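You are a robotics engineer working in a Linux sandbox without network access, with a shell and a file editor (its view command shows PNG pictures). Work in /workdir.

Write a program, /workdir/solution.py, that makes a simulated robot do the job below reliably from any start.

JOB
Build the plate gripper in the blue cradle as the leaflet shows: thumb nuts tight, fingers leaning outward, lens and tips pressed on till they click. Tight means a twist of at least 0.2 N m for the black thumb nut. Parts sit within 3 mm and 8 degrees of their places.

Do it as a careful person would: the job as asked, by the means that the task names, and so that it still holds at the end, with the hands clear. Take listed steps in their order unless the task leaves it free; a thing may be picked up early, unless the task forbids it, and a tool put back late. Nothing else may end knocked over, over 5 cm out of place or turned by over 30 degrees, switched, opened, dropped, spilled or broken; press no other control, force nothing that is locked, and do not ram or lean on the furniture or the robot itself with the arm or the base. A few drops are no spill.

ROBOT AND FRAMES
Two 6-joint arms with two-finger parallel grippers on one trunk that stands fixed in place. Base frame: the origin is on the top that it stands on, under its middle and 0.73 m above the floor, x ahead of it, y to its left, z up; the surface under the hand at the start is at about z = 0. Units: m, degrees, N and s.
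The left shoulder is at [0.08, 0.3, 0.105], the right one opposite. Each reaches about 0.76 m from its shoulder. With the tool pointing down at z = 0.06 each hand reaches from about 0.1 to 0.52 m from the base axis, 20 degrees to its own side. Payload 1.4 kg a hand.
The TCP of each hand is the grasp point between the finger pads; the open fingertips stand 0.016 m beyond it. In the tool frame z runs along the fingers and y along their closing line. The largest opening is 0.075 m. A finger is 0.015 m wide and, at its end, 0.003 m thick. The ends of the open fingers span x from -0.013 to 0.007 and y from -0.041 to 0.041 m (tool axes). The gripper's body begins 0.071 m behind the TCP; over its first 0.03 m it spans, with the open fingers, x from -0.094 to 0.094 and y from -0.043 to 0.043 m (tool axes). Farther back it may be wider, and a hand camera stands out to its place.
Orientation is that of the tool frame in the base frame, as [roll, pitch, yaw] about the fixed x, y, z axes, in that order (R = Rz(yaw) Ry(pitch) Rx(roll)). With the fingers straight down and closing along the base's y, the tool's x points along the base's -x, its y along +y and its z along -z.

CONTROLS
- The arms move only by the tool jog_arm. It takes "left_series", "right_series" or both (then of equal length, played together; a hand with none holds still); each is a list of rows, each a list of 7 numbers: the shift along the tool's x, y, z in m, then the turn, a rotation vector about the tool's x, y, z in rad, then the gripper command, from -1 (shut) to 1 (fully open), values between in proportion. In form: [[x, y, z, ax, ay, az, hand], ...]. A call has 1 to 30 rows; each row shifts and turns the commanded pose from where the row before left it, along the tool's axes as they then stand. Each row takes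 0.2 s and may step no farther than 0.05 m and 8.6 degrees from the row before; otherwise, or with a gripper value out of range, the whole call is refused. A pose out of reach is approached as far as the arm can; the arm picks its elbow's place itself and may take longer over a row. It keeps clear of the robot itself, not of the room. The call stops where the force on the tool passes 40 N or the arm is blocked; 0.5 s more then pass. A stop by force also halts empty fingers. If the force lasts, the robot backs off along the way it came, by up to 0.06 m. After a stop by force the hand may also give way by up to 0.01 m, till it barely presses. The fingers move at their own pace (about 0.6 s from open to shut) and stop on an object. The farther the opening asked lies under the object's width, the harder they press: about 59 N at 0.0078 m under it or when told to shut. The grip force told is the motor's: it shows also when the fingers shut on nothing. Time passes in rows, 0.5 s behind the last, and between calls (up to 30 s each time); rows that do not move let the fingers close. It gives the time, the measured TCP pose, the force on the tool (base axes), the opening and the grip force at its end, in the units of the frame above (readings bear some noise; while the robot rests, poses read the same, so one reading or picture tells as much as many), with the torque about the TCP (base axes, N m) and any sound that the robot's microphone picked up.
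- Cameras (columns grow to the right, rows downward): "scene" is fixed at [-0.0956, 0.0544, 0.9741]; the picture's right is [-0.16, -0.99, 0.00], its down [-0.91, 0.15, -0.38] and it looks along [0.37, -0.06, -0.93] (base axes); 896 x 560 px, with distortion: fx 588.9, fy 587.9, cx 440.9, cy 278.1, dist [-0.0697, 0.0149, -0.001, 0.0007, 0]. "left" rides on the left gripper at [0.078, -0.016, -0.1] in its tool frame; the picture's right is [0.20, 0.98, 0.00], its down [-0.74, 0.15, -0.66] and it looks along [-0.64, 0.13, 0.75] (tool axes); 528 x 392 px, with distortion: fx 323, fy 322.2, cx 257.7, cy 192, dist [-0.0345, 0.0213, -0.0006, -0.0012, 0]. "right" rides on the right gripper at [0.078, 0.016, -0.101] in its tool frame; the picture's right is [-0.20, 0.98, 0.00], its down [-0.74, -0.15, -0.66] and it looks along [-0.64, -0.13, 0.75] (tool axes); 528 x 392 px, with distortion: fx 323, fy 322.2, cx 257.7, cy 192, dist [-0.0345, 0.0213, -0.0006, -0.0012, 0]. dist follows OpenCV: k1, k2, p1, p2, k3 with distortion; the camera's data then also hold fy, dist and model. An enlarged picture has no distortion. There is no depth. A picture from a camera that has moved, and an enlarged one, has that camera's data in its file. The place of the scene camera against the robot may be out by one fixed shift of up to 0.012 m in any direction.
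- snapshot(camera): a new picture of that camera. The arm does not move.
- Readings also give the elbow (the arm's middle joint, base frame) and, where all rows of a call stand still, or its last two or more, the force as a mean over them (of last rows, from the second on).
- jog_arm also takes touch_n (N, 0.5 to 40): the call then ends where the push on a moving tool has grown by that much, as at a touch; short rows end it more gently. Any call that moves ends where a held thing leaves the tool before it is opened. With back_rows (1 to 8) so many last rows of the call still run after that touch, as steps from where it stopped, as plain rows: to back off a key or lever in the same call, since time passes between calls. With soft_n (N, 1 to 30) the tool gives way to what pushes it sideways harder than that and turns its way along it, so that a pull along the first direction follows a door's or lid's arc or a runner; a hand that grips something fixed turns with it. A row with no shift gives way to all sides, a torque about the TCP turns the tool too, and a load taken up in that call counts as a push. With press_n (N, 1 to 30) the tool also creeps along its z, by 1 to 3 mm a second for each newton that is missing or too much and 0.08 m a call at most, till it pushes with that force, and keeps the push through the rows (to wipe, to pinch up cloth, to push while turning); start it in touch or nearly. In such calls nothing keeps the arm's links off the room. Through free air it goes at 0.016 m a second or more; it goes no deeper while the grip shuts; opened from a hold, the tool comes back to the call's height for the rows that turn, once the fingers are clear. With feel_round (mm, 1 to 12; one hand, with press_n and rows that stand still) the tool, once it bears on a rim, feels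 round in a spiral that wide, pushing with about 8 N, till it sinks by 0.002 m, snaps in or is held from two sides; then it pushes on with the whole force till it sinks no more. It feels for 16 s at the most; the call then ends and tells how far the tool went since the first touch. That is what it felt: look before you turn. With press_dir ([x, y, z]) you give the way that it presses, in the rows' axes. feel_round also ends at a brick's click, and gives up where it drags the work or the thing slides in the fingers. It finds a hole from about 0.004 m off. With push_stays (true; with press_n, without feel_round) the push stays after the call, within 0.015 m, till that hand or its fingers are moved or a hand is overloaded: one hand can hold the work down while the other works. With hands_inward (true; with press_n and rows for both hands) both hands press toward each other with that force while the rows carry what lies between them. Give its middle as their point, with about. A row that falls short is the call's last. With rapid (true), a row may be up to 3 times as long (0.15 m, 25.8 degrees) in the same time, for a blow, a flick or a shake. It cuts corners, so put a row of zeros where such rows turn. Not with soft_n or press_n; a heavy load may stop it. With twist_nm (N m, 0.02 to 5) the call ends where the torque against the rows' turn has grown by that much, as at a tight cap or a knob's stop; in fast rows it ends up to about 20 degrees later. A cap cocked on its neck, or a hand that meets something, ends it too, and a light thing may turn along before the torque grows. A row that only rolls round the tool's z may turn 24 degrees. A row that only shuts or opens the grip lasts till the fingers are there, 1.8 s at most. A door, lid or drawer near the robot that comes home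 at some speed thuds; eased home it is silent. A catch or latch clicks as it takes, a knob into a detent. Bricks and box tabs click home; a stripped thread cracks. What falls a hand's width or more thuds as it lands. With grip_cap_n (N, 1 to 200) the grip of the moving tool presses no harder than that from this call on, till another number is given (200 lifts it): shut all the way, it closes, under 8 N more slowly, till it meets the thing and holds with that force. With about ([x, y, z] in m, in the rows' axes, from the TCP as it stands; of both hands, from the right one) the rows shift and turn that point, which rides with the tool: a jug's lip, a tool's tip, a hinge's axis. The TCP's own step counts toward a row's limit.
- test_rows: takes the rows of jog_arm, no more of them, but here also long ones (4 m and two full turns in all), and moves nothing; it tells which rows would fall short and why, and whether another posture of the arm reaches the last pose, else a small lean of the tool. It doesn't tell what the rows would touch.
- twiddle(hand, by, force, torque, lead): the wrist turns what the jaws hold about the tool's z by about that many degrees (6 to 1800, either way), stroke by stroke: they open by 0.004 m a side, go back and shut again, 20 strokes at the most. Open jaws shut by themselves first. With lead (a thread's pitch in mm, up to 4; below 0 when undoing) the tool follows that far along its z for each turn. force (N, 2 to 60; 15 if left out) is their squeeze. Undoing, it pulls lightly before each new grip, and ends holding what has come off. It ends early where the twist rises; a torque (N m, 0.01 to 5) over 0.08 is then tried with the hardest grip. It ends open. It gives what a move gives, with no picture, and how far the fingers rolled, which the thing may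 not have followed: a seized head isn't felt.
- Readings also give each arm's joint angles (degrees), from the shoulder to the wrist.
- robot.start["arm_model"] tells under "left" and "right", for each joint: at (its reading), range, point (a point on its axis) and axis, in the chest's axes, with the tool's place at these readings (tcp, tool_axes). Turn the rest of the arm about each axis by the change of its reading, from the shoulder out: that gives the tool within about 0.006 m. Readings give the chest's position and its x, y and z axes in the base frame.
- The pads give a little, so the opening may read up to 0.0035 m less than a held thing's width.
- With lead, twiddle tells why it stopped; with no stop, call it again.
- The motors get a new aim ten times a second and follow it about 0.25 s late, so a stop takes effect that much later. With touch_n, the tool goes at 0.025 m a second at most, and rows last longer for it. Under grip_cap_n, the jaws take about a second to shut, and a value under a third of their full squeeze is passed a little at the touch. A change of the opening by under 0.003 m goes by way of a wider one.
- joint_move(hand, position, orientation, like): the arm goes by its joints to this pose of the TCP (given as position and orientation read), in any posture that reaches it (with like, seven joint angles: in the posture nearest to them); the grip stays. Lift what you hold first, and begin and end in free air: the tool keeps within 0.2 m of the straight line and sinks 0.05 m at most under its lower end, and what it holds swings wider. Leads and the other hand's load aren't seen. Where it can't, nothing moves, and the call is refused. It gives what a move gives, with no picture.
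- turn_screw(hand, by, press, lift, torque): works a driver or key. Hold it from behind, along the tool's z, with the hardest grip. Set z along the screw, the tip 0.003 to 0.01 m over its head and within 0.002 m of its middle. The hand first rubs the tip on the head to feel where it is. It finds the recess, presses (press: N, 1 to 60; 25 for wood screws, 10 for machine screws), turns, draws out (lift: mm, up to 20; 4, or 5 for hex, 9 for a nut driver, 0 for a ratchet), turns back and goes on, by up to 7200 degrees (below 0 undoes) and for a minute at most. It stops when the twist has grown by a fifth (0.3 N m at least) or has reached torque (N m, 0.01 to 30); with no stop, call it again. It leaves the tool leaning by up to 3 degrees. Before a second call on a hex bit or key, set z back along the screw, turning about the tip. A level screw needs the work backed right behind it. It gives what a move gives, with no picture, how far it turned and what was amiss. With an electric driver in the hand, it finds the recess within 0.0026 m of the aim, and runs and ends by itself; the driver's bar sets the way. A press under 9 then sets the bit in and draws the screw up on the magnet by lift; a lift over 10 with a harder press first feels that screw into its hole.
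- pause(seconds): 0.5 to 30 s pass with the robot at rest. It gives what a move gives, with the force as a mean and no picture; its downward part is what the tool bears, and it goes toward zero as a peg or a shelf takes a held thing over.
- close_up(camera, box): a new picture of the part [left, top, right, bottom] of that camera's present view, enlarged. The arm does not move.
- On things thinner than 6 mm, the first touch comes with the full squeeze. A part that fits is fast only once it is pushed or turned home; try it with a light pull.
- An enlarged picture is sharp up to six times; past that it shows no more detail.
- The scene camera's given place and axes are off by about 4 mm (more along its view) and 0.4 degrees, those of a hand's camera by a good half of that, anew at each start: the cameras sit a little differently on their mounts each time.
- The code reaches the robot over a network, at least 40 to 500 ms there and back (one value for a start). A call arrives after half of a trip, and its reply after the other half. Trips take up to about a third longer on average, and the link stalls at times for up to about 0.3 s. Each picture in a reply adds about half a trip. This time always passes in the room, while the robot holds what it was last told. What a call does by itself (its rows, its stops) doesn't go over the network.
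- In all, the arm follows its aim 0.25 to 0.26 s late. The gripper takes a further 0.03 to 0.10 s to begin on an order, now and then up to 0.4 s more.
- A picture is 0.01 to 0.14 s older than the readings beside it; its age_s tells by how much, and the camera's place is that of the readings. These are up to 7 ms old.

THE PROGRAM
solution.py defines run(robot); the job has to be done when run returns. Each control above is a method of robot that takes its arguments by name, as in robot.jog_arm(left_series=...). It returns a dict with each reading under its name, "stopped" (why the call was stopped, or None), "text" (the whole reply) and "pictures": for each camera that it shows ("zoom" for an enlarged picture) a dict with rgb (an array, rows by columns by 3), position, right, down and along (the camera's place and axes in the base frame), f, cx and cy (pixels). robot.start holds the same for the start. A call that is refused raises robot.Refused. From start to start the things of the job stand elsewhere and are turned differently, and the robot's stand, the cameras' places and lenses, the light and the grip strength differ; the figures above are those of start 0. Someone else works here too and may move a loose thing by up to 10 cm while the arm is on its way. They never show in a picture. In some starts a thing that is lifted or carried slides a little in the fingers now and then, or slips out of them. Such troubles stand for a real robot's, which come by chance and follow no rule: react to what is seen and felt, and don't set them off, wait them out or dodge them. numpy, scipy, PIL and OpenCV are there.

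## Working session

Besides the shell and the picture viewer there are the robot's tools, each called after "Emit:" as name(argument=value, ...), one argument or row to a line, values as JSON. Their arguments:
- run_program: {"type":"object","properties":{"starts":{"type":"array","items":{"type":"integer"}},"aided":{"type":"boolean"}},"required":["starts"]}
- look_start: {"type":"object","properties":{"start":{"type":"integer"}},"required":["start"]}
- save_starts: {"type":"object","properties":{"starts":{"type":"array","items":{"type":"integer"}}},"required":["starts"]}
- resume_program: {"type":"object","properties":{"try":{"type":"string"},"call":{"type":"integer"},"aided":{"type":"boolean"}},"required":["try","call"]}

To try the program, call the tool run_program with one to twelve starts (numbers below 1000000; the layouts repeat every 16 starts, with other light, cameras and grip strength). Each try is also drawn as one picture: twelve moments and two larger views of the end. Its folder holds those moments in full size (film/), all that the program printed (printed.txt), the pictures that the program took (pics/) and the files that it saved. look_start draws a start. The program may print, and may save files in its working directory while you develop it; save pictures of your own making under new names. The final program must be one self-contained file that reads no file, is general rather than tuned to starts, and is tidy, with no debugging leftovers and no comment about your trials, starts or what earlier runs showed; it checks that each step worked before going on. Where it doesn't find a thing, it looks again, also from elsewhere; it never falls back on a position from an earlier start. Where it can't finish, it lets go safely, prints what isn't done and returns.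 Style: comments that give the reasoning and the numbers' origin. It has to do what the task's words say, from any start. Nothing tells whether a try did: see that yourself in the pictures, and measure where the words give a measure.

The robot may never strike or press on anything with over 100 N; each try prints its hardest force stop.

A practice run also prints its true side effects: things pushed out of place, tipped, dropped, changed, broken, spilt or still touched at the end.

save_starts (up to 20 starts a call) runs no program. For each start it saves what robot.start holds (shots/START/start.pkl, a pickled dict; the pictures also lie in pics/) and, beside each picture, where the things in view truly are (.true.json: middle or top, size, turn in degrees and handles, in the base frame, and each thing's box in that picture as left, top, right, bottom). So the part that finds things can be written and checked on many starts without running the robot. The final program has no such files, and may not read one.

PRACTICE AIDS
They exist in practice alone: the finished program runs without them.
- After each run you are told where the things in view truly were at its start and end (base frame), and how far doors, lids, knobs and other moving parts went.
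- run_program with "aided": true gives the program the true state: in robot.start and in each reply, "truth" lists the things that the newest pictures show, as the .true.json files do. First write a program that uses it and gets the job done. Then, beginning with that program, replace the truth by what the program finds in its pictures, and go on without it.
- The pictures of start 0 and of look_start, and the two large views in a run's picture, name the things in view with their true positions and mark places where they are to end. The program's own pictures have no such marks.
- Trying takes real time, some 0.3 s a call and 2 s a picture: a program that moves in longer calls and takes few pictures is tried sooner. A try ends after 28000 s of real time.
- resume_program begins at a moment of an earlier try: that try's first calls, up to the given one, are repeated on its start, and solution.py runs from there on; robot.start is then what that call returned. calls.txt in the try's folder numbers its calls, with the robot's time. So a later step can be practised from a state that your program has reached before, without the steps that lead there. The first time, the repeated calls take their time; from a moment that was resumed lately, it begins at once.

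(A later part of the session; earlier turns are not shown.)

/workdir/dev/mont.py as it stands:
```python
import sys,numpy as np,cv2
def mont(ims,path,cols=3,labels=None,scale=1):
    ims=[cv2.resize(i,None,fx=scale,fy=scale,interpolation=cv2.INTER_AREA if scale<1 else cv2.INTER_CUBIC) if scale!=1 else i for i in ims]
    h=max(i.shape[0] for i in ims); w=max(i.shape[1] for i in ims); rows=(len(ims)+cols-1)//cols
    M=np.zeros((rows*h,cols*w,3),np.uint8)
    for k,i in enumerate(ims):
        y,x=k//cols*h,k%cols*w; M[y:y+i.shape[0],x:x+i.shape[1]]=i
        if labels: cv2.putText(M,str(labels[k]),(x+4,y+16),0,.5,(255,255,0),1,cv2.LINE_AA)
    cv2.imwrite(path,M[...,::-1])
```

Emit:
run_program(
  starts=[50,51,53,54,55,56,57,58,59,60,62,63],
)

```text
start 50: the program ran to its end; ended at 1701 s after 639 calls; force stops 0; side effects: none; picture: runs/047_start50/film.png
truly, at the start (base frame, m): drive motor middle [0.35, 0.172, 0.025], turned -131.0 degrees; gripper housing middle [0.408, -0.06, 0.02], turned 98.0 degrees; crank disc middle [0.178, 0.299, 0.008], turned -153.0 degrees; gripper cover middle [0.171, -0.222, 0.014], turned -92.0 degrees; jaw slider middle [0.485, 0.218, 0.017], turned 148.0 degrees; gripper finger middle [0.306, -0.233, 0.032], turned 8.0 degrees; jaw slider middle [0.179, -0.065, 0.017], turned -59.0 degrees; gripper finger middle [0.404, -0.258, 0.032], turned 127.0 degrees; lamp lens middle [0.414, -0.333, 0.009], turned 53.0 degrees; black thumb nut middle [0.488, 0.083, 0.008], turned -117.0 degrees; finger tip middle [0.47, -0.214, 0.009], turned 108.0 degrees; finger tip middle [0.232, -0.125, 0.009], turned 113.0 degrees; level probe middle [0.405, -0.64, 0.03], turned -90.0 degrees; teach pin middle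 [0.365, -0.64, 0.03], turned -90.0 degrees; leaflet middle [0.634, -0.02, 0.133], turned -90.0 degrees; solvent bottle middle [0.445, -0.64, 0.036], turned -90.0 degrees
truly, at the end (base frame, m): drive motor middle [0.295, -0.02, 0.033], turned 90.0 degrees; gripper housing middle [0.295, -0.02, 0.062], turned 90.0 degrees; gripper cover middle [0.294, -0.02, 0.08], turned -90.0 degrees; jaw slider middle [0.294, -0.043, 0.076], turned -90.0 degrees; gripper finger middle [0.294, 0.016, 0.112], turned 90.0 degrees; jaw slider middle [0.294, 0.003, 0.076], turned 90.0 degrees; gripper finger middle [0.294, -0.056, 0.112], turned -90.0 degrees; lamp lens middle [0.294, -0.02, 0.095], turned 103.0 degrees; black thumb nut middle [0.295, -0.098, 0.081], turned -169.0 degrees; finger tip middle [0.294, -0.066, 0.142], turned 135.0 degrees; black thumb nut middle [0.295, 0.058, 0.081], turned -38.0 degrees; finger tip middle [0.294, 0.026, 0.142], turned -180.0 degrees; standard vial middle [0.285, -0.64, 0.033], turned -90.0 degrees; standard vial middle [0.325, -0.64, 0.033], turned -90.0 degrees; teach pin middle [0.365, -0.64, 0.03], turned -90.0 degrees; level probe middle [0.405, -0.64, 0.03], turned -90.0 degrees
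The gripper is built.

start 51: the program ran to its end; ended at 1569 s after 686 calls; force stops 0; side effects: none; picture: runs/047_start51/film.png
truly, at the start (base frame, m): drive motor middle [0.307, -0.054, 0.025], turned -4.0 degrees; gripper housing middle [0.439, -0.445, 0.02], turned -137.0 degrees; crank disc middle [0.266, -0.098, 0.008], turned 131.0 degrees; gripper cover middle [0.573, -0.534, 0.014], turned -119.0 degrees; jaw slider middle [0.651, -0.273, 0.017], turned -137.0 degrees; gripper finger middle [0.412, -0.283, 0.032], turned 162.0 degrees; jaw slider middle [0.288, -0.233, 0.017], turned 127.0 degrees; gripper finger middle [0.709, -0.367, 0.032], turned -59.0 degrees; lamp lens middle [0.381, -0.042, 0.009], turned 82.0 degrees; black thumb nut middle [0.125, -0.193, 0.008], turned 79.0 degrees; finger tip middle [0.545, -0.163, 0.009], turned 93.0 degrees; black thumb nut middle [0.513, -0.119, 0.008], turned 74.0 degrees; finger tip middle [0.573, -0.237, 0.009], turned 95.0 degrees; leaflet middle [0.674, -0.041, 0.133], turned -47.0 degrees
truly, at the end (base frame, m): drive motor middle [0.435, -0.229, 0.033], turned -45.0 degrees; gripper housing middle [0.434, -0.23, 0.062], turned 135.0 degrees; gripper cover middle [0.434, -0.23, 0.08], turned -45.0 degrees; jaw slider middle [0.417, -0.213, 0.076], turned 134.0 degrees; gripper finger middle [0.408, -0.204, 0.112], turned 134.0 degrees; jaw slider middle [0.45, -0.246, 0.076], turned -47.0 degrees; gripper finger middle [0.459, -0.255, 0.112], turned -47.0 degrees; lamp lens middle [0.434, -0.23, 0.095], turned 51.0 degrees; black thumb nut middle [0.379, -0.175, 0.081], turned 48.0 degrees; finger tip middle [0.401, -0.196, 0.142], turned 98.0 degrees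; black thumb nut middle [0.49, -0.285, 0.081], turned 31.0 degrees; finger tip middle [0.466, -0.263, 0.142], turned 119.0 degrees
Setback: the finger has shifted in the jaws
The gripper is built.

start 53: the program ran to its end; ended at 1368 s after 645 calls; force stops 0; side effects: none; picture: runs/047_start53/film.png
truly, at the start (base frame, m): drive motor middle [0.356, 0.209, 0.025], turned -125.0 degrees; gripper housing middle [0.413, 0.002, 0.02], turned -121.0 degrees; crank disc middle [0.566, 0.124, 0.008], turned 26.0 degrees; gripper cover middle [0.407, -0.496, 0.014], turned -170.0 degrees; jaw slider middle [0.185, -0.052, 0.017], turned -134.0 degrees; gripper finger middle [0.154, -0.136, 0.032], turned 147.0 degrees; jaw slider middle [0.422, -0.381, 0.017], turned -118.0 degrees; gripper finger middle [0.194, -0.292, 0.032], turned 105.0 degrees; lamp lens middle [0.202, -0.236, 0.009], turned 37.0 degrees; black thumb nut middle [0.273, 0.125, 0.008], turned -105.0 degrees; finger tip middle [0.329, -0.309, 0.009], turned 170.0 degrees; black thumb nut middle [0.403, -0.175, 0.008], turned 109.0 degrees; finger tip middle [0.385, -0.289, 0.009], turned 8.0 degrees; leaflet middle [0.634, -0.17, 0.133], turned -90.0 degrees
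truly, at the end (base frame, m): drive motor middle [0.295, -0.17, 0.033], turned 90.0 degrees; gripper housing middle [0.295, -0.17, 0.062], turned -90.0 degrees; crank disc middle [0.295, -0.169, 0.058], turned 90.0 degrees; gripper cover middle [0.294, -0.169, 0.08], turned -90.0 degrees; jaw slider middle [0.294, -0.146, 0.076], turned 89.0 degrees; gripper finger middle [0.294, -0.133, 0.112], turned 89.0 degrees; jaw slider middle [0.295, -0.192, 0.076], turned -89.0 degrees; gripper finger middle [0.295, -0.205, 0.112], turned -89.0 degrees; lamp lens middle [0.294, -0.169, 0.095], turned -7.0 degrees; black thumb nut middle [0.295, -0.248, 0.081], turned 86.0 degrees; finger tip middle [0.295, -0.215, 0.142], turned -177.0 degrees; black thumb nut middle [0.295, -0.092, 0.081], turned 93.0 degrees; finger tip middle [0.294, -0.123, 0.142], turned 49.0 degrees; standard vial middle [0.285, -0.79, 0.033], turned -90.0 degrees; standard vial middle [0.325, -0.79, 0.033], turned -90.0 degrees
The gripper is built.

start 54: the program ran to its end; ended at 1788 s after 723 calls; force stops 0; side effects: none; picture: runs/047_start54/film.png
truly, at the start (base frame, m): drive motor middle [0.491, 0.243, 0.025], turned 58.0 degrees; gripper housing middle [0.256, 0.177, 0.02], turned -16.0 degrees; crank disc middle [0.414, 0.189, 0.008], turned -44.0 degrees; gripper cover middle [0.245, -0.207, 0.014], turned -18.0 degrees; jaw slider middle [0.44, -0.369, 0.017], turned -74.0 degrees; gripper finger middle [0.252, -0.331, 0.032], turned 88.0 degrees; jaw slider middle [0.136, -0.002, 0.017], turned 100.0 degrees; gripper finger middle [0.593, -0.292, 0.032], turned 32.0 degrees; lamp lens middle [0.5, 0.077, 0.009], turned 111.0 degrees; black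 thumb nut middle [0.37, 0.084, 0.008], turned 26.0 degrees; finger tip middle [0.397, -0.169, 0.009], turned -177.0 degrees; black thumb nut middle [0.396, 0.038, 0.008], turned -88.0 degrees; finger tip middle [0.498, -0.222, 0.009], turned -17.0 degrees; leaflet middle [0.634, -0.02, 0.133], turned -90.0 degrees
truly, at the end (base frame, m): drive motor middle [0.295, -0.02, 0.033], turned -90.0 degrees; gripper housing middle [0.295, -0.02, 0.062], turned -90.0 degrees; crank disc middle [0.295, -0.02, 0.058], turned -90.0 degrees; gripper cover middle [0.294, -0.02, 0.08], turned 90.0 degrees; gripper finger middle [0.294, 0.016, 0.112], turned 90.0 degrees; lamp lens middle [0.294, -0.02, 0.095], turned 82.0 degrees; black thumb nut middle [0.295, 0.058, 0.081], turned -35.0 degrees; finger tip middle [0.295, 0.026, 0.142], turned 36.0 degrees; tool module middle [0.26, -0.721, 0.021], turned -84.0 degrees; solvent bottle middle [0.445, -0.64, 0.036], turned -90.0 degrees; heat module middle [0.455, -0.724, 0.021], turned -94.0 degrees
Setback: stopped in row 10 (left hand): the held thing left the tool; the commanded pose is now the measured one
Setback: stopped in row 9 (right hand): the held thing left the tool; the commanded pose is now the measured one
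The gripper is built.

start 55: the program ran to its end; ended at 1504 s after 675 calls; force stops 0; side effects: none; picture: runs/047_start55/film.png
truly, at the start (base frame, m): drive motor middle [0.508, 0.236, 0.025], turned 105.0 degrees; gripper housing middle [0.351, 0.157, 0.02], turned -4.0 degrees; gripper cover middle [0.153, -0.067, 0.014], turned 79.0 degrees; jaw slider middle [0.463, -0.089, 0.017], turned 53.0 degrees; gripper finger middle [0.334, -0.269, 0.032], turned -74.0 degrees; jaw slider middle [0.212, 0.224, 0.017], turned 166.0 degrees; gripper finger middle [0.405, -0.387, 0.032], turned 112.0 degrees; lamp lens middle [0.483, 0.145, 0.009], turned 3.0 degrees; black thumb nut middle [0.185, 0.066, 0.008], turned -31.0 degrees; black thumb nut middle [0.458, 0.063, 0.008], turned -11.0 degrees; finger tip middle [0.318, -0.329, 0.009], turned -95.0 degrees; level probe middle [0.405, -0.64, 0.03], turned -90.0 degrees; teach pin middle [0.365, -0.64, 0.03], turned -90.0 degrees; leaflet middle [0.634, -0.02, 0.133], turned -90.0 degrees; solvent bottle middle [0.445, -0.64, 0.036], turned -90.0 degrees; standard vial middle [0.325, -0.64, 0.033], turned -90.0 degrees
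truly, at the end (base frame, m): drive motor middle [0.295, -0.02, 0.033], turned 90.0 degrees; gripper housing middle [0.295, -0.02, 0.062], turned -90.0 degrees; gripper cover middle [0.294, -0.02, 0.08], turned 90.0 degrees; jaw slider middle [0.295, 0.004, 0.076], turned 88.0 degrees; gripper finger middle [0.294, -0.055, 0.112], turned -91.0 degrees; gripper finger middle [0.295, 0.016, 0.112], turned 88.0 degrees; lamp lens middle [0.294, -0.02, 0.095], turned 1.0 degrees; black thumb nut middle [0.295, 0.058, 0.081], turned -43.0 degrees; finger tip middle [0.294, -0.065, 0.142], turned 133.0 degrees; black thumb nut middle [0.295, -0.098, 0.081], turned -73.0 degrees; finger tip middle [0.295, 0.026, 0.142], turned -35.0 degrees; standard vial middle [0.285, -0.64, 0.033], turned -90.0 degrees; standard vial middle [0.325, -0.64, 0.033], turned -90.0 degrees; teach pin middle [0.365, -0.64, 0.03], turned -90.0 degrees; level probe middle [0.405, -0.64, 0.03], turned -90.0 degrees; tool module middle [0.26, -0.721, 0.021], turned -84.0 degrees
The gripper is built.

start 56: the program ran to its end; ended at 1380 s after 664 calls; force stops 0; side effects: none; picture: runs/047_start56/film.png
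truly, at the start (base frame, m): drive motor middle [0.184, 0.113, 0.025], turned 161.0 degrees; gripper housing middle [0.263, 0.011, 0.02], turned 47.0 degrees; crank disc middle [0.33, -0.264, 0.008], turned -165.0 degrees; gripper cover middle [0.338, -0.433, 0.014], turned -166.0 degrees; jaw slider middle [0.623, -0.432, 0.017], turned 56.0 degrees; gripper finger middle [0.498, -0.141, 0.032], turned -10.0 degrees; jaw slider middle [0.542, -0.257, 0.017], turned -132.0 degrees; gripper finger middle [0.507, -0.392, 0.032], turned 161.0 degrees; lamp lens middle [0.368, 0.091, 0.009], turned -21.0 degrees; black thumb nut middle [0.405, -0.034, 0.008], turned -36.0 degrees; finger tip middle [0.454, 0.024, 0.009], turned -71.0 degrees; black thumb nut middle [0.234, -0.143, 0.008], turned -3.0 degrees; finger tip middle [0.508, -0.006, 0.009], turned 171.0 degrees; leaflet middle [0.604, 0.08, 0.133], turned -45.0 degrees
truly, at the end (base frame, m): drive motor middle [0.364, -0.159, 0.033], turned -45.0 degrees; gripper housing middle [0.364, -0.159, 0.062], turned -45.0 degrees; gripper cover middle [0.363, -0.159, 0.08], turned -45.0 degrees; jaw slider middle [0.348, -0.143, 0.076], turned 135.0 degrees; gripper finger middle [0.389, -0.185, 0.112], turned -47.0 degrees; jaw slider middle [0.38, -0.176, 0.076], turned -46.0 degrees; gripper finger middle [0.339, -0.135, 0.112], turned 135.0 degrees; lamp lens middle [0.363, -0.159, 0.095], turned 63.0 degrees; black thumb nut middle [0.419, -0.215, 0.081], turned -96.0 degrees; finger tip middle [0.332, -0.127, 0.142], turned -91.0 degrees; black thumb nut middle [0.309, -0.104, 0.081], turned -89.0 degrees; finger tip middle [0.396, -0.193, 0.142], turned 157.0 degrees
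Setback: stopped in row 18 (right hand): the held thing left the tool; the commanded pose is now the measured one
The gripper is built.

start 57: the program ran to its end; ended at 1593 s after 663 calls; force stops 0; side effects: none; picture: runs/047_start57/film.png
truly, at the start (base frame, m): drive motor middle [0.4, 0.142, 0.025], turned -19.0 degrees; gripper housing middle [0.248, 0.123, 0.02], turned -149.0 degrees; crank disc middle [0.453, 0.216, 0.008], turned -108.0 degrees; gripper cover middle [0.135, -0.088, 0.014], turned -71.0 degrees; jaw slider middle [0.394, -0.076, 0.017], turned 96.0 degrees; gripper finger middle [0.385, -0.398, 0.032], turned -135.0 degrees; jaw slider middle [0.408, -0.153, 0.017], turned 127.0 degrees; gripper finger middle [0.478, -0.118, 0.032], turned 41.0 degrees; lamp lens middle [0.358, -0.217, 0.009], turned -63.0 degrees; black thumb nut middle [0.232, 0.273, 0.008], turned -142.0 degrees; finger tip middle [0.393, 0.051, 0.009], turned -144.0 degrees; finger tip middle [0.37, -0.311, 0.009], turned 46.0 degrees; level probe middle [0.405, -0.64, 0.03], turned -90.0 degrees; teach pin middle [0.365, -0.64, 0.03], turned -90.0 degrees; leaflet middle [0.634, -0.02, 0.133], turned -90.0 degrees; solvent bottle middle [0.445, -0.64, 0.036], turned -90.0 degrees
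truly, at the end (base frame, m): drive motor middle [0.295, -0.02, 0.033], turned -90.0 degrees; gripper housing middle [0.295, -0.02, 0.062], turned 90.0 degrees; crank disc middle [0.295, -0.02, 0.058], turned -90.0 degrees; gripper cover middle [0.295, -0.02, 0.08], turned -90.0 degrees; jaw slider middle [0.294, -0.044, 0.076], turned -90.0 degrees; gripper finger middle [0.294, -0.057, 0.112], turned -90.0 degrees; jaw slider middle [0.295, 0.004, 0.076], turned 91.0 degrees; gripper finger middle [0.294, 0.017, 0.112], turned 90.0 degrees; lamp lens middle [0.295, -0.02, 0.095], turned -33.0 degrees; black thumb nut middle [0.294, -0.098, 0.081], turned 112.0 degrees; finger tip middle [0.294, -0.067, 0.142], turned 177.0 degrees; black thumb nut middle [0.295, 0.058, 0.081], turned -143.0 degrees; finger tip middle [0.294, 0.027, 0.142], turned 95.0 degrees; standard vial middle [0.285, -0.64, 0.033], turned -90.0 degrees; standard vial middle [0.325, -0.64, 0.033], turned -90.0 degrees; teach pin middle [0.365, -0.64, 0.03], turned -90.0 degrees
The gripper is built.

start 58: the program ran to its end; ended at 1488 s after 671 calls; force stops 0; side effects: none; picture: runs/047_start58/film.png
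truly, at the start (base frame, m): drive motor middle [0.205, 0.15, 0.025], turned -24.0 degrees; gripper housing middle [0.236, 0.046, 0.02], turned -168.0 degrees; crank disc middle [0.462, 0.105, 0.008], turned 98.0 degrees; gripper cover middle [0.231, -0.336, 0.014], turned -6.0 degrees; jaw slider middle [0.433, -0.052, 0.017], turned 16.0 degrees; gripper finger middle [0.241, -0.247, 0.032], turned 170.0 degrees; jaw slider middle [0.159, -0.071, 0.017], turned -173.0 degrees; gripper finger middle [0.438, -0.299, 0.032], turned -156.0 degrees; lamp lens middle [0.496, -0.241, 0.009], turned 166.0 degrees; black thumb nut middle [0.392, 0.12, 0.008], turned -107.0 degrees; finger tip middle [0.501, -0.291, 0.009], turned -171.0 degrees; black thumb nut middle [0.43, -0.147, 0.008], turned 62.0 degrees; finger tip middle [0.362, -0.288, 0.009], turned 85.0 degrees; leaflet middle [0.634, -0.12, 0.133], turned -90.0 degrees
truly, at the end (base frame, m): drive motor middle [0.295, -0.12, 0.033], turned -90.0 degrees; gripper housing middle [0.295, -0.12, 0.062], turned -90.0 degrees; crank disc middle [0.294, -0.12, 0.058], turned 90.0 degrees; gripper cover middle [0.294, -0.12, 0.08], turned 90.0 degrees; jaw slider middle [0.294, -0.143, 0.076], turned -89.0 degrees; gripper finger middle [0.294, -0.084, 0.112], turned 89.0 degrees; jaw slider middle [0.294, -0.097, 0.076], turned 89.0 degrees; gripper finger middle [0.294, -0.156, 0.112], turned -90.0 degrees; lamp lens middle [0.294, -0.12, 0.095], turned 137.0 degrees; black thumb nut middle [0.295, -0.198, 0.081], turned 147.0 degrees; finger tip middle [0.294, -0.166, 0.142], turned -136.0 degrees; black thumb nut middle [0.295, -0.042, 0.081], turned 43.0 degrees; finger tip middle [0.294, -0.074, 0.142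], turned 127.0 degrees; standard vial middle [0.285, -0.74, 0.033], turned -90.0 degrees; standard vial middle [0.325, -0.74, 0.033], turned -90.0 degrees; teach pin middle [0.365, -0.74, 0.03], turned -90.0 degrees
The gripper is built.

start 59: the program ran to its end; ended at 1820 s after 696 calls; force stops 0; side effects: none; picture: runs/047_start59/film.png
truly, at the start (base frame, m): drive motor middle [0.197, 0.339, 0.025], turned -92.0 degrees; gripper housing middle [0.128, 0.116, 0.02], turned -108.0 degrees; crank disc middle [0.332, 0.35, 0.008], turned 25.0 degrees; gripper cover middle [0.38, -0.125, 0.014], turned -2.0 degrees; jaw slider middle [0.403, 0.081, 0.017], turned -33.0 degrees; gripper finger middle [0.464, 0.146, 0.032], turned 84.0 degrees; jaw slider middle [0.297, 0.246, 0.017], turned 112.0 degrees; gripper finger middle [0.525, -0.159, 0.032], turned -122.0 degrees; lamp lens middle [0.08, -0.118, 0.009], turned 95.0 degrees; black thumb nut middle [0.412, 0.312, 0.008], turned -127.0 degrees; finger tip middle [0.186, -0.077, 0.009], turned 85.0 degrees; black thumb nut middle [0.404, 0.468, 0.008], turned -128.0 degrees; finger tip middle [0.39, 0.231, 0.009], turned 38.0 degrees; level probe middle [0.405, -0.54, 0.03], turned -90.0 degrees; teach pin middle [0.365, -0.54, 0.03], turned -90.0 degrees; solvent bottle middle [0.445, -0.54, 0.036], turned -90.0 degrees
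truly, at the end (base frame, m): drive motor middle [0.295, 0.08, 0.033], turned 90.0 degrees; gripper housing middle [0.295, 0.08, 0.062], turned -90.0 degrees; crank disc middle [0.295, 0.08, 0.058], turned 90.0 degrees; gripper cover middle [0.295, 0.079, 0.08], turned 90.0 degrees; jaw slider middle [0.295, 0.103, 0.076], turned 90.0 degrees; gripper finger middle [0.295, 0.044, 0.112], turned -91.0 degrees; jaw slider middle [0.295, 0.057, 0.076], turned -91.0 degrees; gripper finger middle [0.295, 0.116, 0.112], turned 90.0 degrees; lamp lens middle [0.295, 0.079, 0.095], turned 154.0 degrees; black thumb nut middle [0.295, 0.158, 0.081], turned 165.0 degrees; finger tip middle [0.295, 0.034, 0.142], turned 114.0 degrees; black thumb nut middle [0.295, 0.002, 0.081], turned 122.0 degrees; finger tip middle [0.295, 0.126, 0.142], turned 23.0 degrees; standard vial middle [0.285, -0.54, 0.033], turned -90.0 degrees; standard vial middle [0.325, -0.54, 0.033], turned -90.0 degrees; teach pin middle [0.365, -0.54, 0.03], turned -90.0 degrees
The gripper is built.

start 60: the program ran to its end; ended at 1480 s after 622 calls; force stops 0; side effects: none; picture: runs/047_start60/film.png
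truly, at the start (base frame, m): drive motor middle [0.427, 0.364, 0.025], turned -61.0 degrees; gripper housing middle [0.386, -0.124, 0.02], turned -82.0 degrees; crank disc middle [0.346, 0.283, 0.008], turned 72.0 degrees; gripper cover middle [0.268, -0.269, 0.014], turned -100.0 degrees; jaw slider middle [0.517, 0.253, 0.017], turned 56.0 degrees; gripper finger middle [0.443, -0.326, 0.032], turned 98.0 degrees; jaw slider middle [0.469, -0.181, 0.017], turned -70.0 degrees; gripper finger middle [0.479, -0.253, 0.032], turned -126.0 degrees; lamp lens middle [0.227, -0.076, 0.009], turned 117.0 degrees; black thumb nut middle [0.309, 0.14, 0.008], turned -144.0 degrees; finger tip middle [0.458, -0.079, 0.009], turned 5.0 degrees; black thumb nut middle [0.247, 0.138, 0.008], turned -35.0 degrees; finger tip middle [0.366, -0.27, 0.009], turned 120.0 degrees; leaflet middle [0.629, -0.027, 0.133], turned -89.0 degrees; level probe middle [0.405, -0.64, 0.03], turned -90.0 degrees; teach pin middle [0.365, -0.64, 0.03], turned -90.0 degrees
truly, at the end (base frame, m): drive motor middle [0.295, -0.02, 0.033], turned -90.0 degrees; gripper housing middle [0.295, -0.02, 0.062], turned -90.0 degrees; crank disc middle [0.295, -0.019, 0.058], turned 89.0 degrees; gripper cover middle [0.295, -0.02, 0.08], turned -91.0 degrees; jaw slider middle [0.294, -0.042, 0.076], turned -90.0 degrees; gripper finger middle [0.295, 0.016, 0.112], turned 89.0 degrees; jaw slider middle [0.295, 0.004, 0.076], turned 89.0 degrees; gripper finger middle [0.294, -0.055, 0.112], turned -91.0 degrees; lamp lens middle [0.295, -0.02, 0.095], turned 128.0 degrees; black thumb nut middle [0.296, 0.058, 0.081], turned 174.0 degrees; finger tip middle [0.295, 0.026, 0.142], turned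 30.0 degrees; black thumb nut middle [0.294, -0.098, 0.081], turned -156.0 degrees; finger tip middle [0.294, -0.065, 0.142], turned 169.0 degrees; standard vial middle [0.285, -0.64, 0.033], turned -90.0 degrees; tool module middle [0.26, -0.721, 0.021], turned -84.0 degrees; solvent bottle middle [0.445, -0.64, 0.036], turned -90.0 degrees
The gripper is built.

start 62: the program ran to its end; ended at 1509 s after 697 calls; force stops 0; side effects: none; picture: runs/047_start62/film.png
truly, at the start (base frame, m): drive motor middle [0.448, -0.17, 0.025], turned -48.0 degrees; gripper housing middle [0.33, -0.02, 0.02], turned 178.0 degrees; crank disc middle [0.253, 0.092, 0.008], turned -93.0 degrees; gripper cover middle [0.216, -0.569, 0.014], turned 172.0 degrees; jaw slider middle [0.479, -0.324, 0.017], turned -90.0 degrees; gripper finger middle [0.187, -0.247, 0.032], turned 124.0 degrees; jaw slider middle [0.527, 0.049, 0.017], turned -91.0 degrees; gripper finger middle [0.214, -0.322, 0.032], turned 22.0 degrees; lamp lens middle [0.371, -0.325, 0.009], turned 14.0 degrees; black thumb nut middle [0.401, -0.109, 0.008], turned -44.0 degrees; finger tip middle [0.423, -0.416, 0.009], turned -47.0 degrees; black thumb nut middle [0.432, 0.087, 0.008], turned -2.0 degrees; finger tip middle [0.422, -0.468, 0.009], turned 68.0 degrees; leaflet middle [0.634, -0.22, 0.133], turned -90.0 degrees
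truly, at the end (base frame, m): drive motor middle [0.295, -0.22, 0.033], turned 90.0 degrees; gripper housing middle [0.295, -0.22, 0.062], turned -90.0 degrees; gripper cover middle [0.294, -0.22, 0.08], turned -90.0 degrees; jaw slider middle [0.294, -0.243, 0.076], turned -89.0 degrees; gripper finger middle [0.294, -0.256, 0.112], turned -89.0 degrees; jaw slider middle [0.294, -0.196, 0.076], turned 90.0 degrees; gripper finger middle [0.294, -0.184, 0.112], turned 90.0 degrees; lamp lens middle [0.294, -0.22, 0.095], turned 28.0 degrees; black thumb nut middle [0.295, -0.298, 0.081], turned -109.0 degrees; finger tip middle [0.294, -0.173, 0.142], turned -1.0 degrees; black thumb nut middle [0.295, -0.142, 0.081], turned 2.0 degrees; finger tip middle [0.294, -0.266, 0.142], turned 106.0 degrees
Setback: the arm fell short
The gripper is built.

start 63: the program ran to its end; ended at 1630 s after 648 calls; force stops 0; side effects: none; picture: runs/047_start63/film.png
truly, at the start (base frame, m): drive motor middle [0.363, 0.374, 0.025], turned -142.0 degrees; gripper housing middle [0.437, 0.121, 0.02], turned 104.0 degrees; crank disc middle [0.333, 0.245, 0.008], turned 58.0 degrees; gripper cover middle [0.468, -0.349, 0.014], turned 6.0 degrees; jaw slider middle [0.318, 0.143, 0.017], turned -18.0 degrees; gripper finger middle [0.224, -0.228, 0.032], turned -42.0 degrees; jaw slider middle [0.359, -0.175, 0.017], turned 99.0 degrees; gripper finger middle [0.383, -0.09, 0.032], turned -148.0 degrees; lamp lens middle [0.284, -0.285, 0.009], turned -64.0 degrees; black thumb nut middle [0.2, 0.112, 0.008], turned 119.0 degrees; black thumb nut middle [0.189, 0.01, 0.008], turned 1.0 degrees; leaflet middle [0.607, -0.013, 0.133], turned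 -87.0 degrees; level probe middle [0.405, -0.64, 0.03], turned -90.0 degrees; teach pin middle [0.365, -0.64, 0.03], turned -90.0 degrees; solvent bottle middle [0.445, -0.64, 0.036], turned -90.0 degrees; standard vial middle [0.325, -0.64, 0.033], turned -90.0 degrees
truly, at the end (base frame, m): drive motor middle [0.295, -0.02, 0.033], turned 90.0 degrees; gripper housing middle [0.295, -0.02, 0.062], turned 90.0 degrees; gripper cover middle [0.295, -0.021, 0.08], turned 90.0 degrees; jaw slider middle [0.295, 0.003, 0.076], turned 89.0 degrees; gripper finger middle [0.294, -0.055, 0.112], turned -90.0 degrees; jaw slider middle [0.295, -0.043, 0.076], turned -90.0 degrees; gripper finger middle [0.295, 0.016, 0.112], turned 89.0 degrees; lamp lens middle [0.295, -0.021, 0.095], turned -5.0 degrees; black thumb nut middle [0.295, 0.058, 0.081], turned 89.0 degrees; finger tip middle [0.295, 0.026, 0.142], turned -12.0 degrees; black thumb nut middle [0.295, -0.098, 0.081], turned -61.0 degrees; finger tip middle [0.294, -0.065, 0.142], turned -115.0 degrees; standard vial middle [0.285, -0.64, 0.033], turned -90.0 degrees; standard vial middle [0.325, -0.64, 0.033], turned -90.0 degrees; teach pin middle [0.365, -0.64, 0.03], turned -90.0 degrees; level probe middle [0.405, -0.64, 0.03], turned -90.0 degrees
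Setback: stopped in row 11 (right hand): the held thing left the tool; the commanded pose is now the measured one
The gripper is built.
```

```bash
cd /workdir; md5sum solution.py dev/final_047.py; ls runs/047_start54 runs/047_start54/film; ls runs/047_start54/pics | tail -8; for d in runs/047_start*; do echo "$d: $(tr '\n' '|' < $d/printed.txt | cut -c1-200)"; done
```

```text
261175a9baf06fa8c42058b3a6d2d009  solution.py
261175a9baf06fa8c42058b3a6d2d009  dev/final_047.py
runs/047_start54:
calls.txt
film
film.png
pics
printed.txt
solution.py

runs/047_start54/film:
00_0s.png
01_47s.png
02_115s.png
03_198s.png
04_288s.png
05_412s.png
06_632s.png
07_868s.png
08_1081s.png
09_1275s.png
10_1595s.png
11_1788s.png
762_zoom.json
762_zoom.png
764_zoom.json
764_zoom.png
780_zoom.json
780_zoom.png
781_zoom.json
781_zoom.png
runs/047_start50: The gripper is built.|
runs/047_start51: Setback: the finger has shifted in the jaws|The gripper is built.|
runs/047_start53: The gripper is built.|
runs/047_start54: Setback: stopped in row 10 (left hand): the held thing left the tool; the commanded pose is now the measured one|Setback: stopped in row 9 (right hand): the held thing left the tool; the commanded pos
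runs/047_start55: The gripper is built.|
runs/047_start56: Setback: stopped in row 18 (right hand): the held thing left the tool; the commanded pose is now the measured one|The gripper is built.|
runs/047_start57: The gripper is built.|
runs/047_start58: The gripper is built.|
runs/047_start59: The gripper is built.|
runs/047_start60: The gripper is built.|
runs/047_start62: Setback: the arm fell short|The gripper is built.|
runs/047_start63: Setback: stopped in row 11 (right hand): the held thing left the tool; the commanded pose is now the measured one|The gripper is built.|
```

View /workdir/runs/047_start54/film.png

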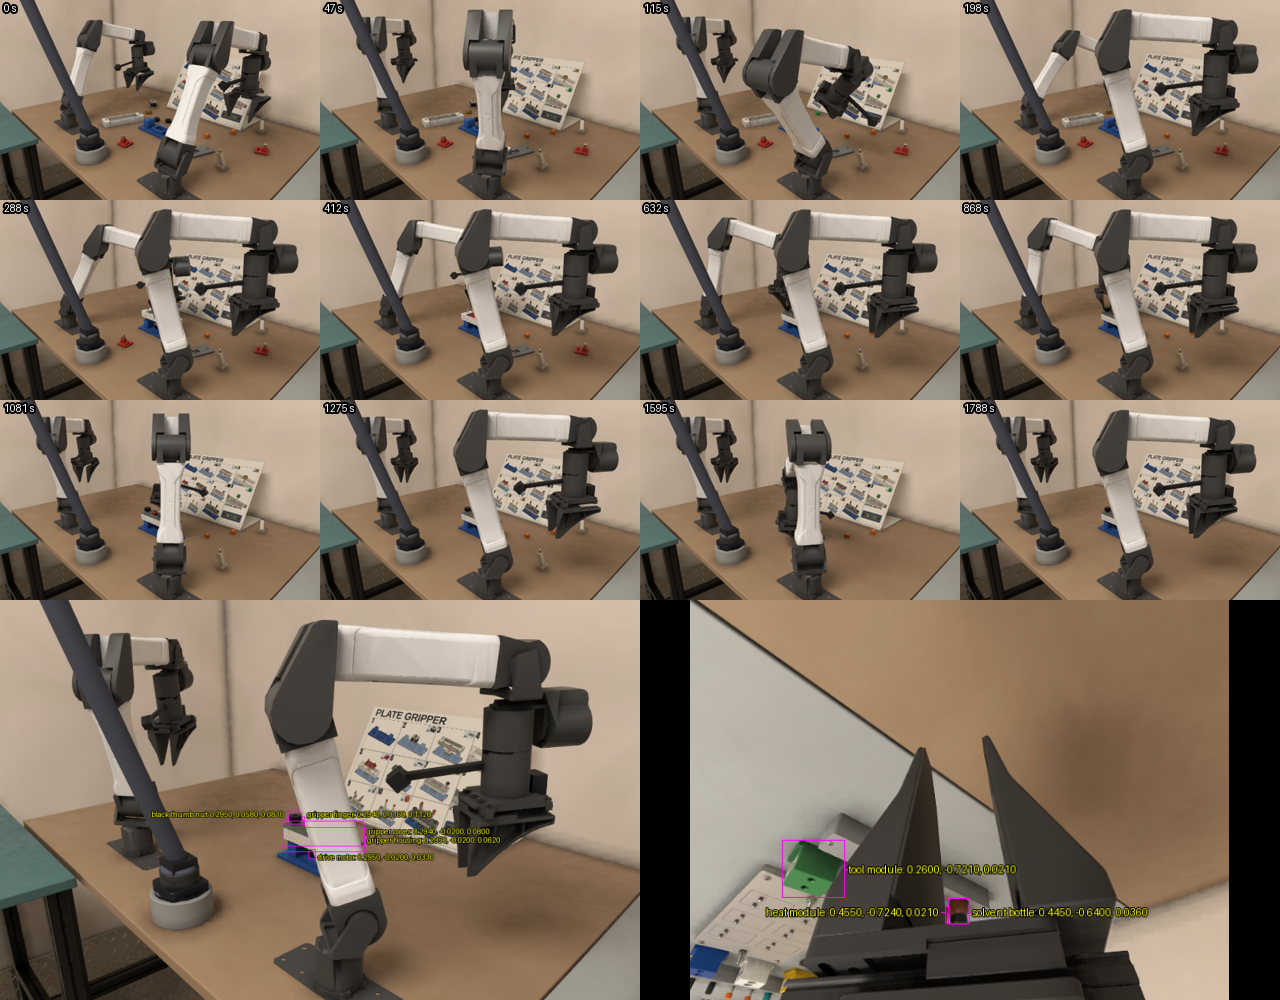

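```bash
cd /workdir/dev; python - <<'E'
import glob,cv2,os,re
from mont import mont
ims=[];names=[]
for d in sorted(glob.glob('/workdir/runs/047_start*')):
    fs=sorted(glob.glob(d+'/pics/*_zoom.png'),key=lambda f:int(os.path.basename(f).split('_')[0]))
    ims.append(cv2.imread(fs[-1])[...,::-1]); names.append(d[-7:])
mont(ims,'/workdir/pics/m0.png',4,names,scale=.8)
d='/workdir/runs/047_start54'
fs=sorted(glob.glob(d+'/pics/*_zoom.png'),key=lambda f:int(os.path.basename(f).split('_')[0]))
sel=fs[-16:]
mont([cv2.imread(f)[...,::-1] for f in sel],'/workdir/pics/m1.png',4,[os.path.basename(f) for f in sel],scale=.75)
E
head -5 ../runs/047_start54/calls.txt; grep -v "jog_arm$\|close_up$" ../runs/047_start54/calls.txt | head -30
```

```text
1 0.9 s joint_move
2 4.2 s jog_arm
3 4.6 s close_up
4 9.5 s jog_arm
5 9.9 s close_up
1 0.9 s joint_move
16 29.4 s joint_move
243 574.7 s joint_move
364 875.3 s joint_move
488 1193.9 s joint_move
539 1300.0 s joint_move
```

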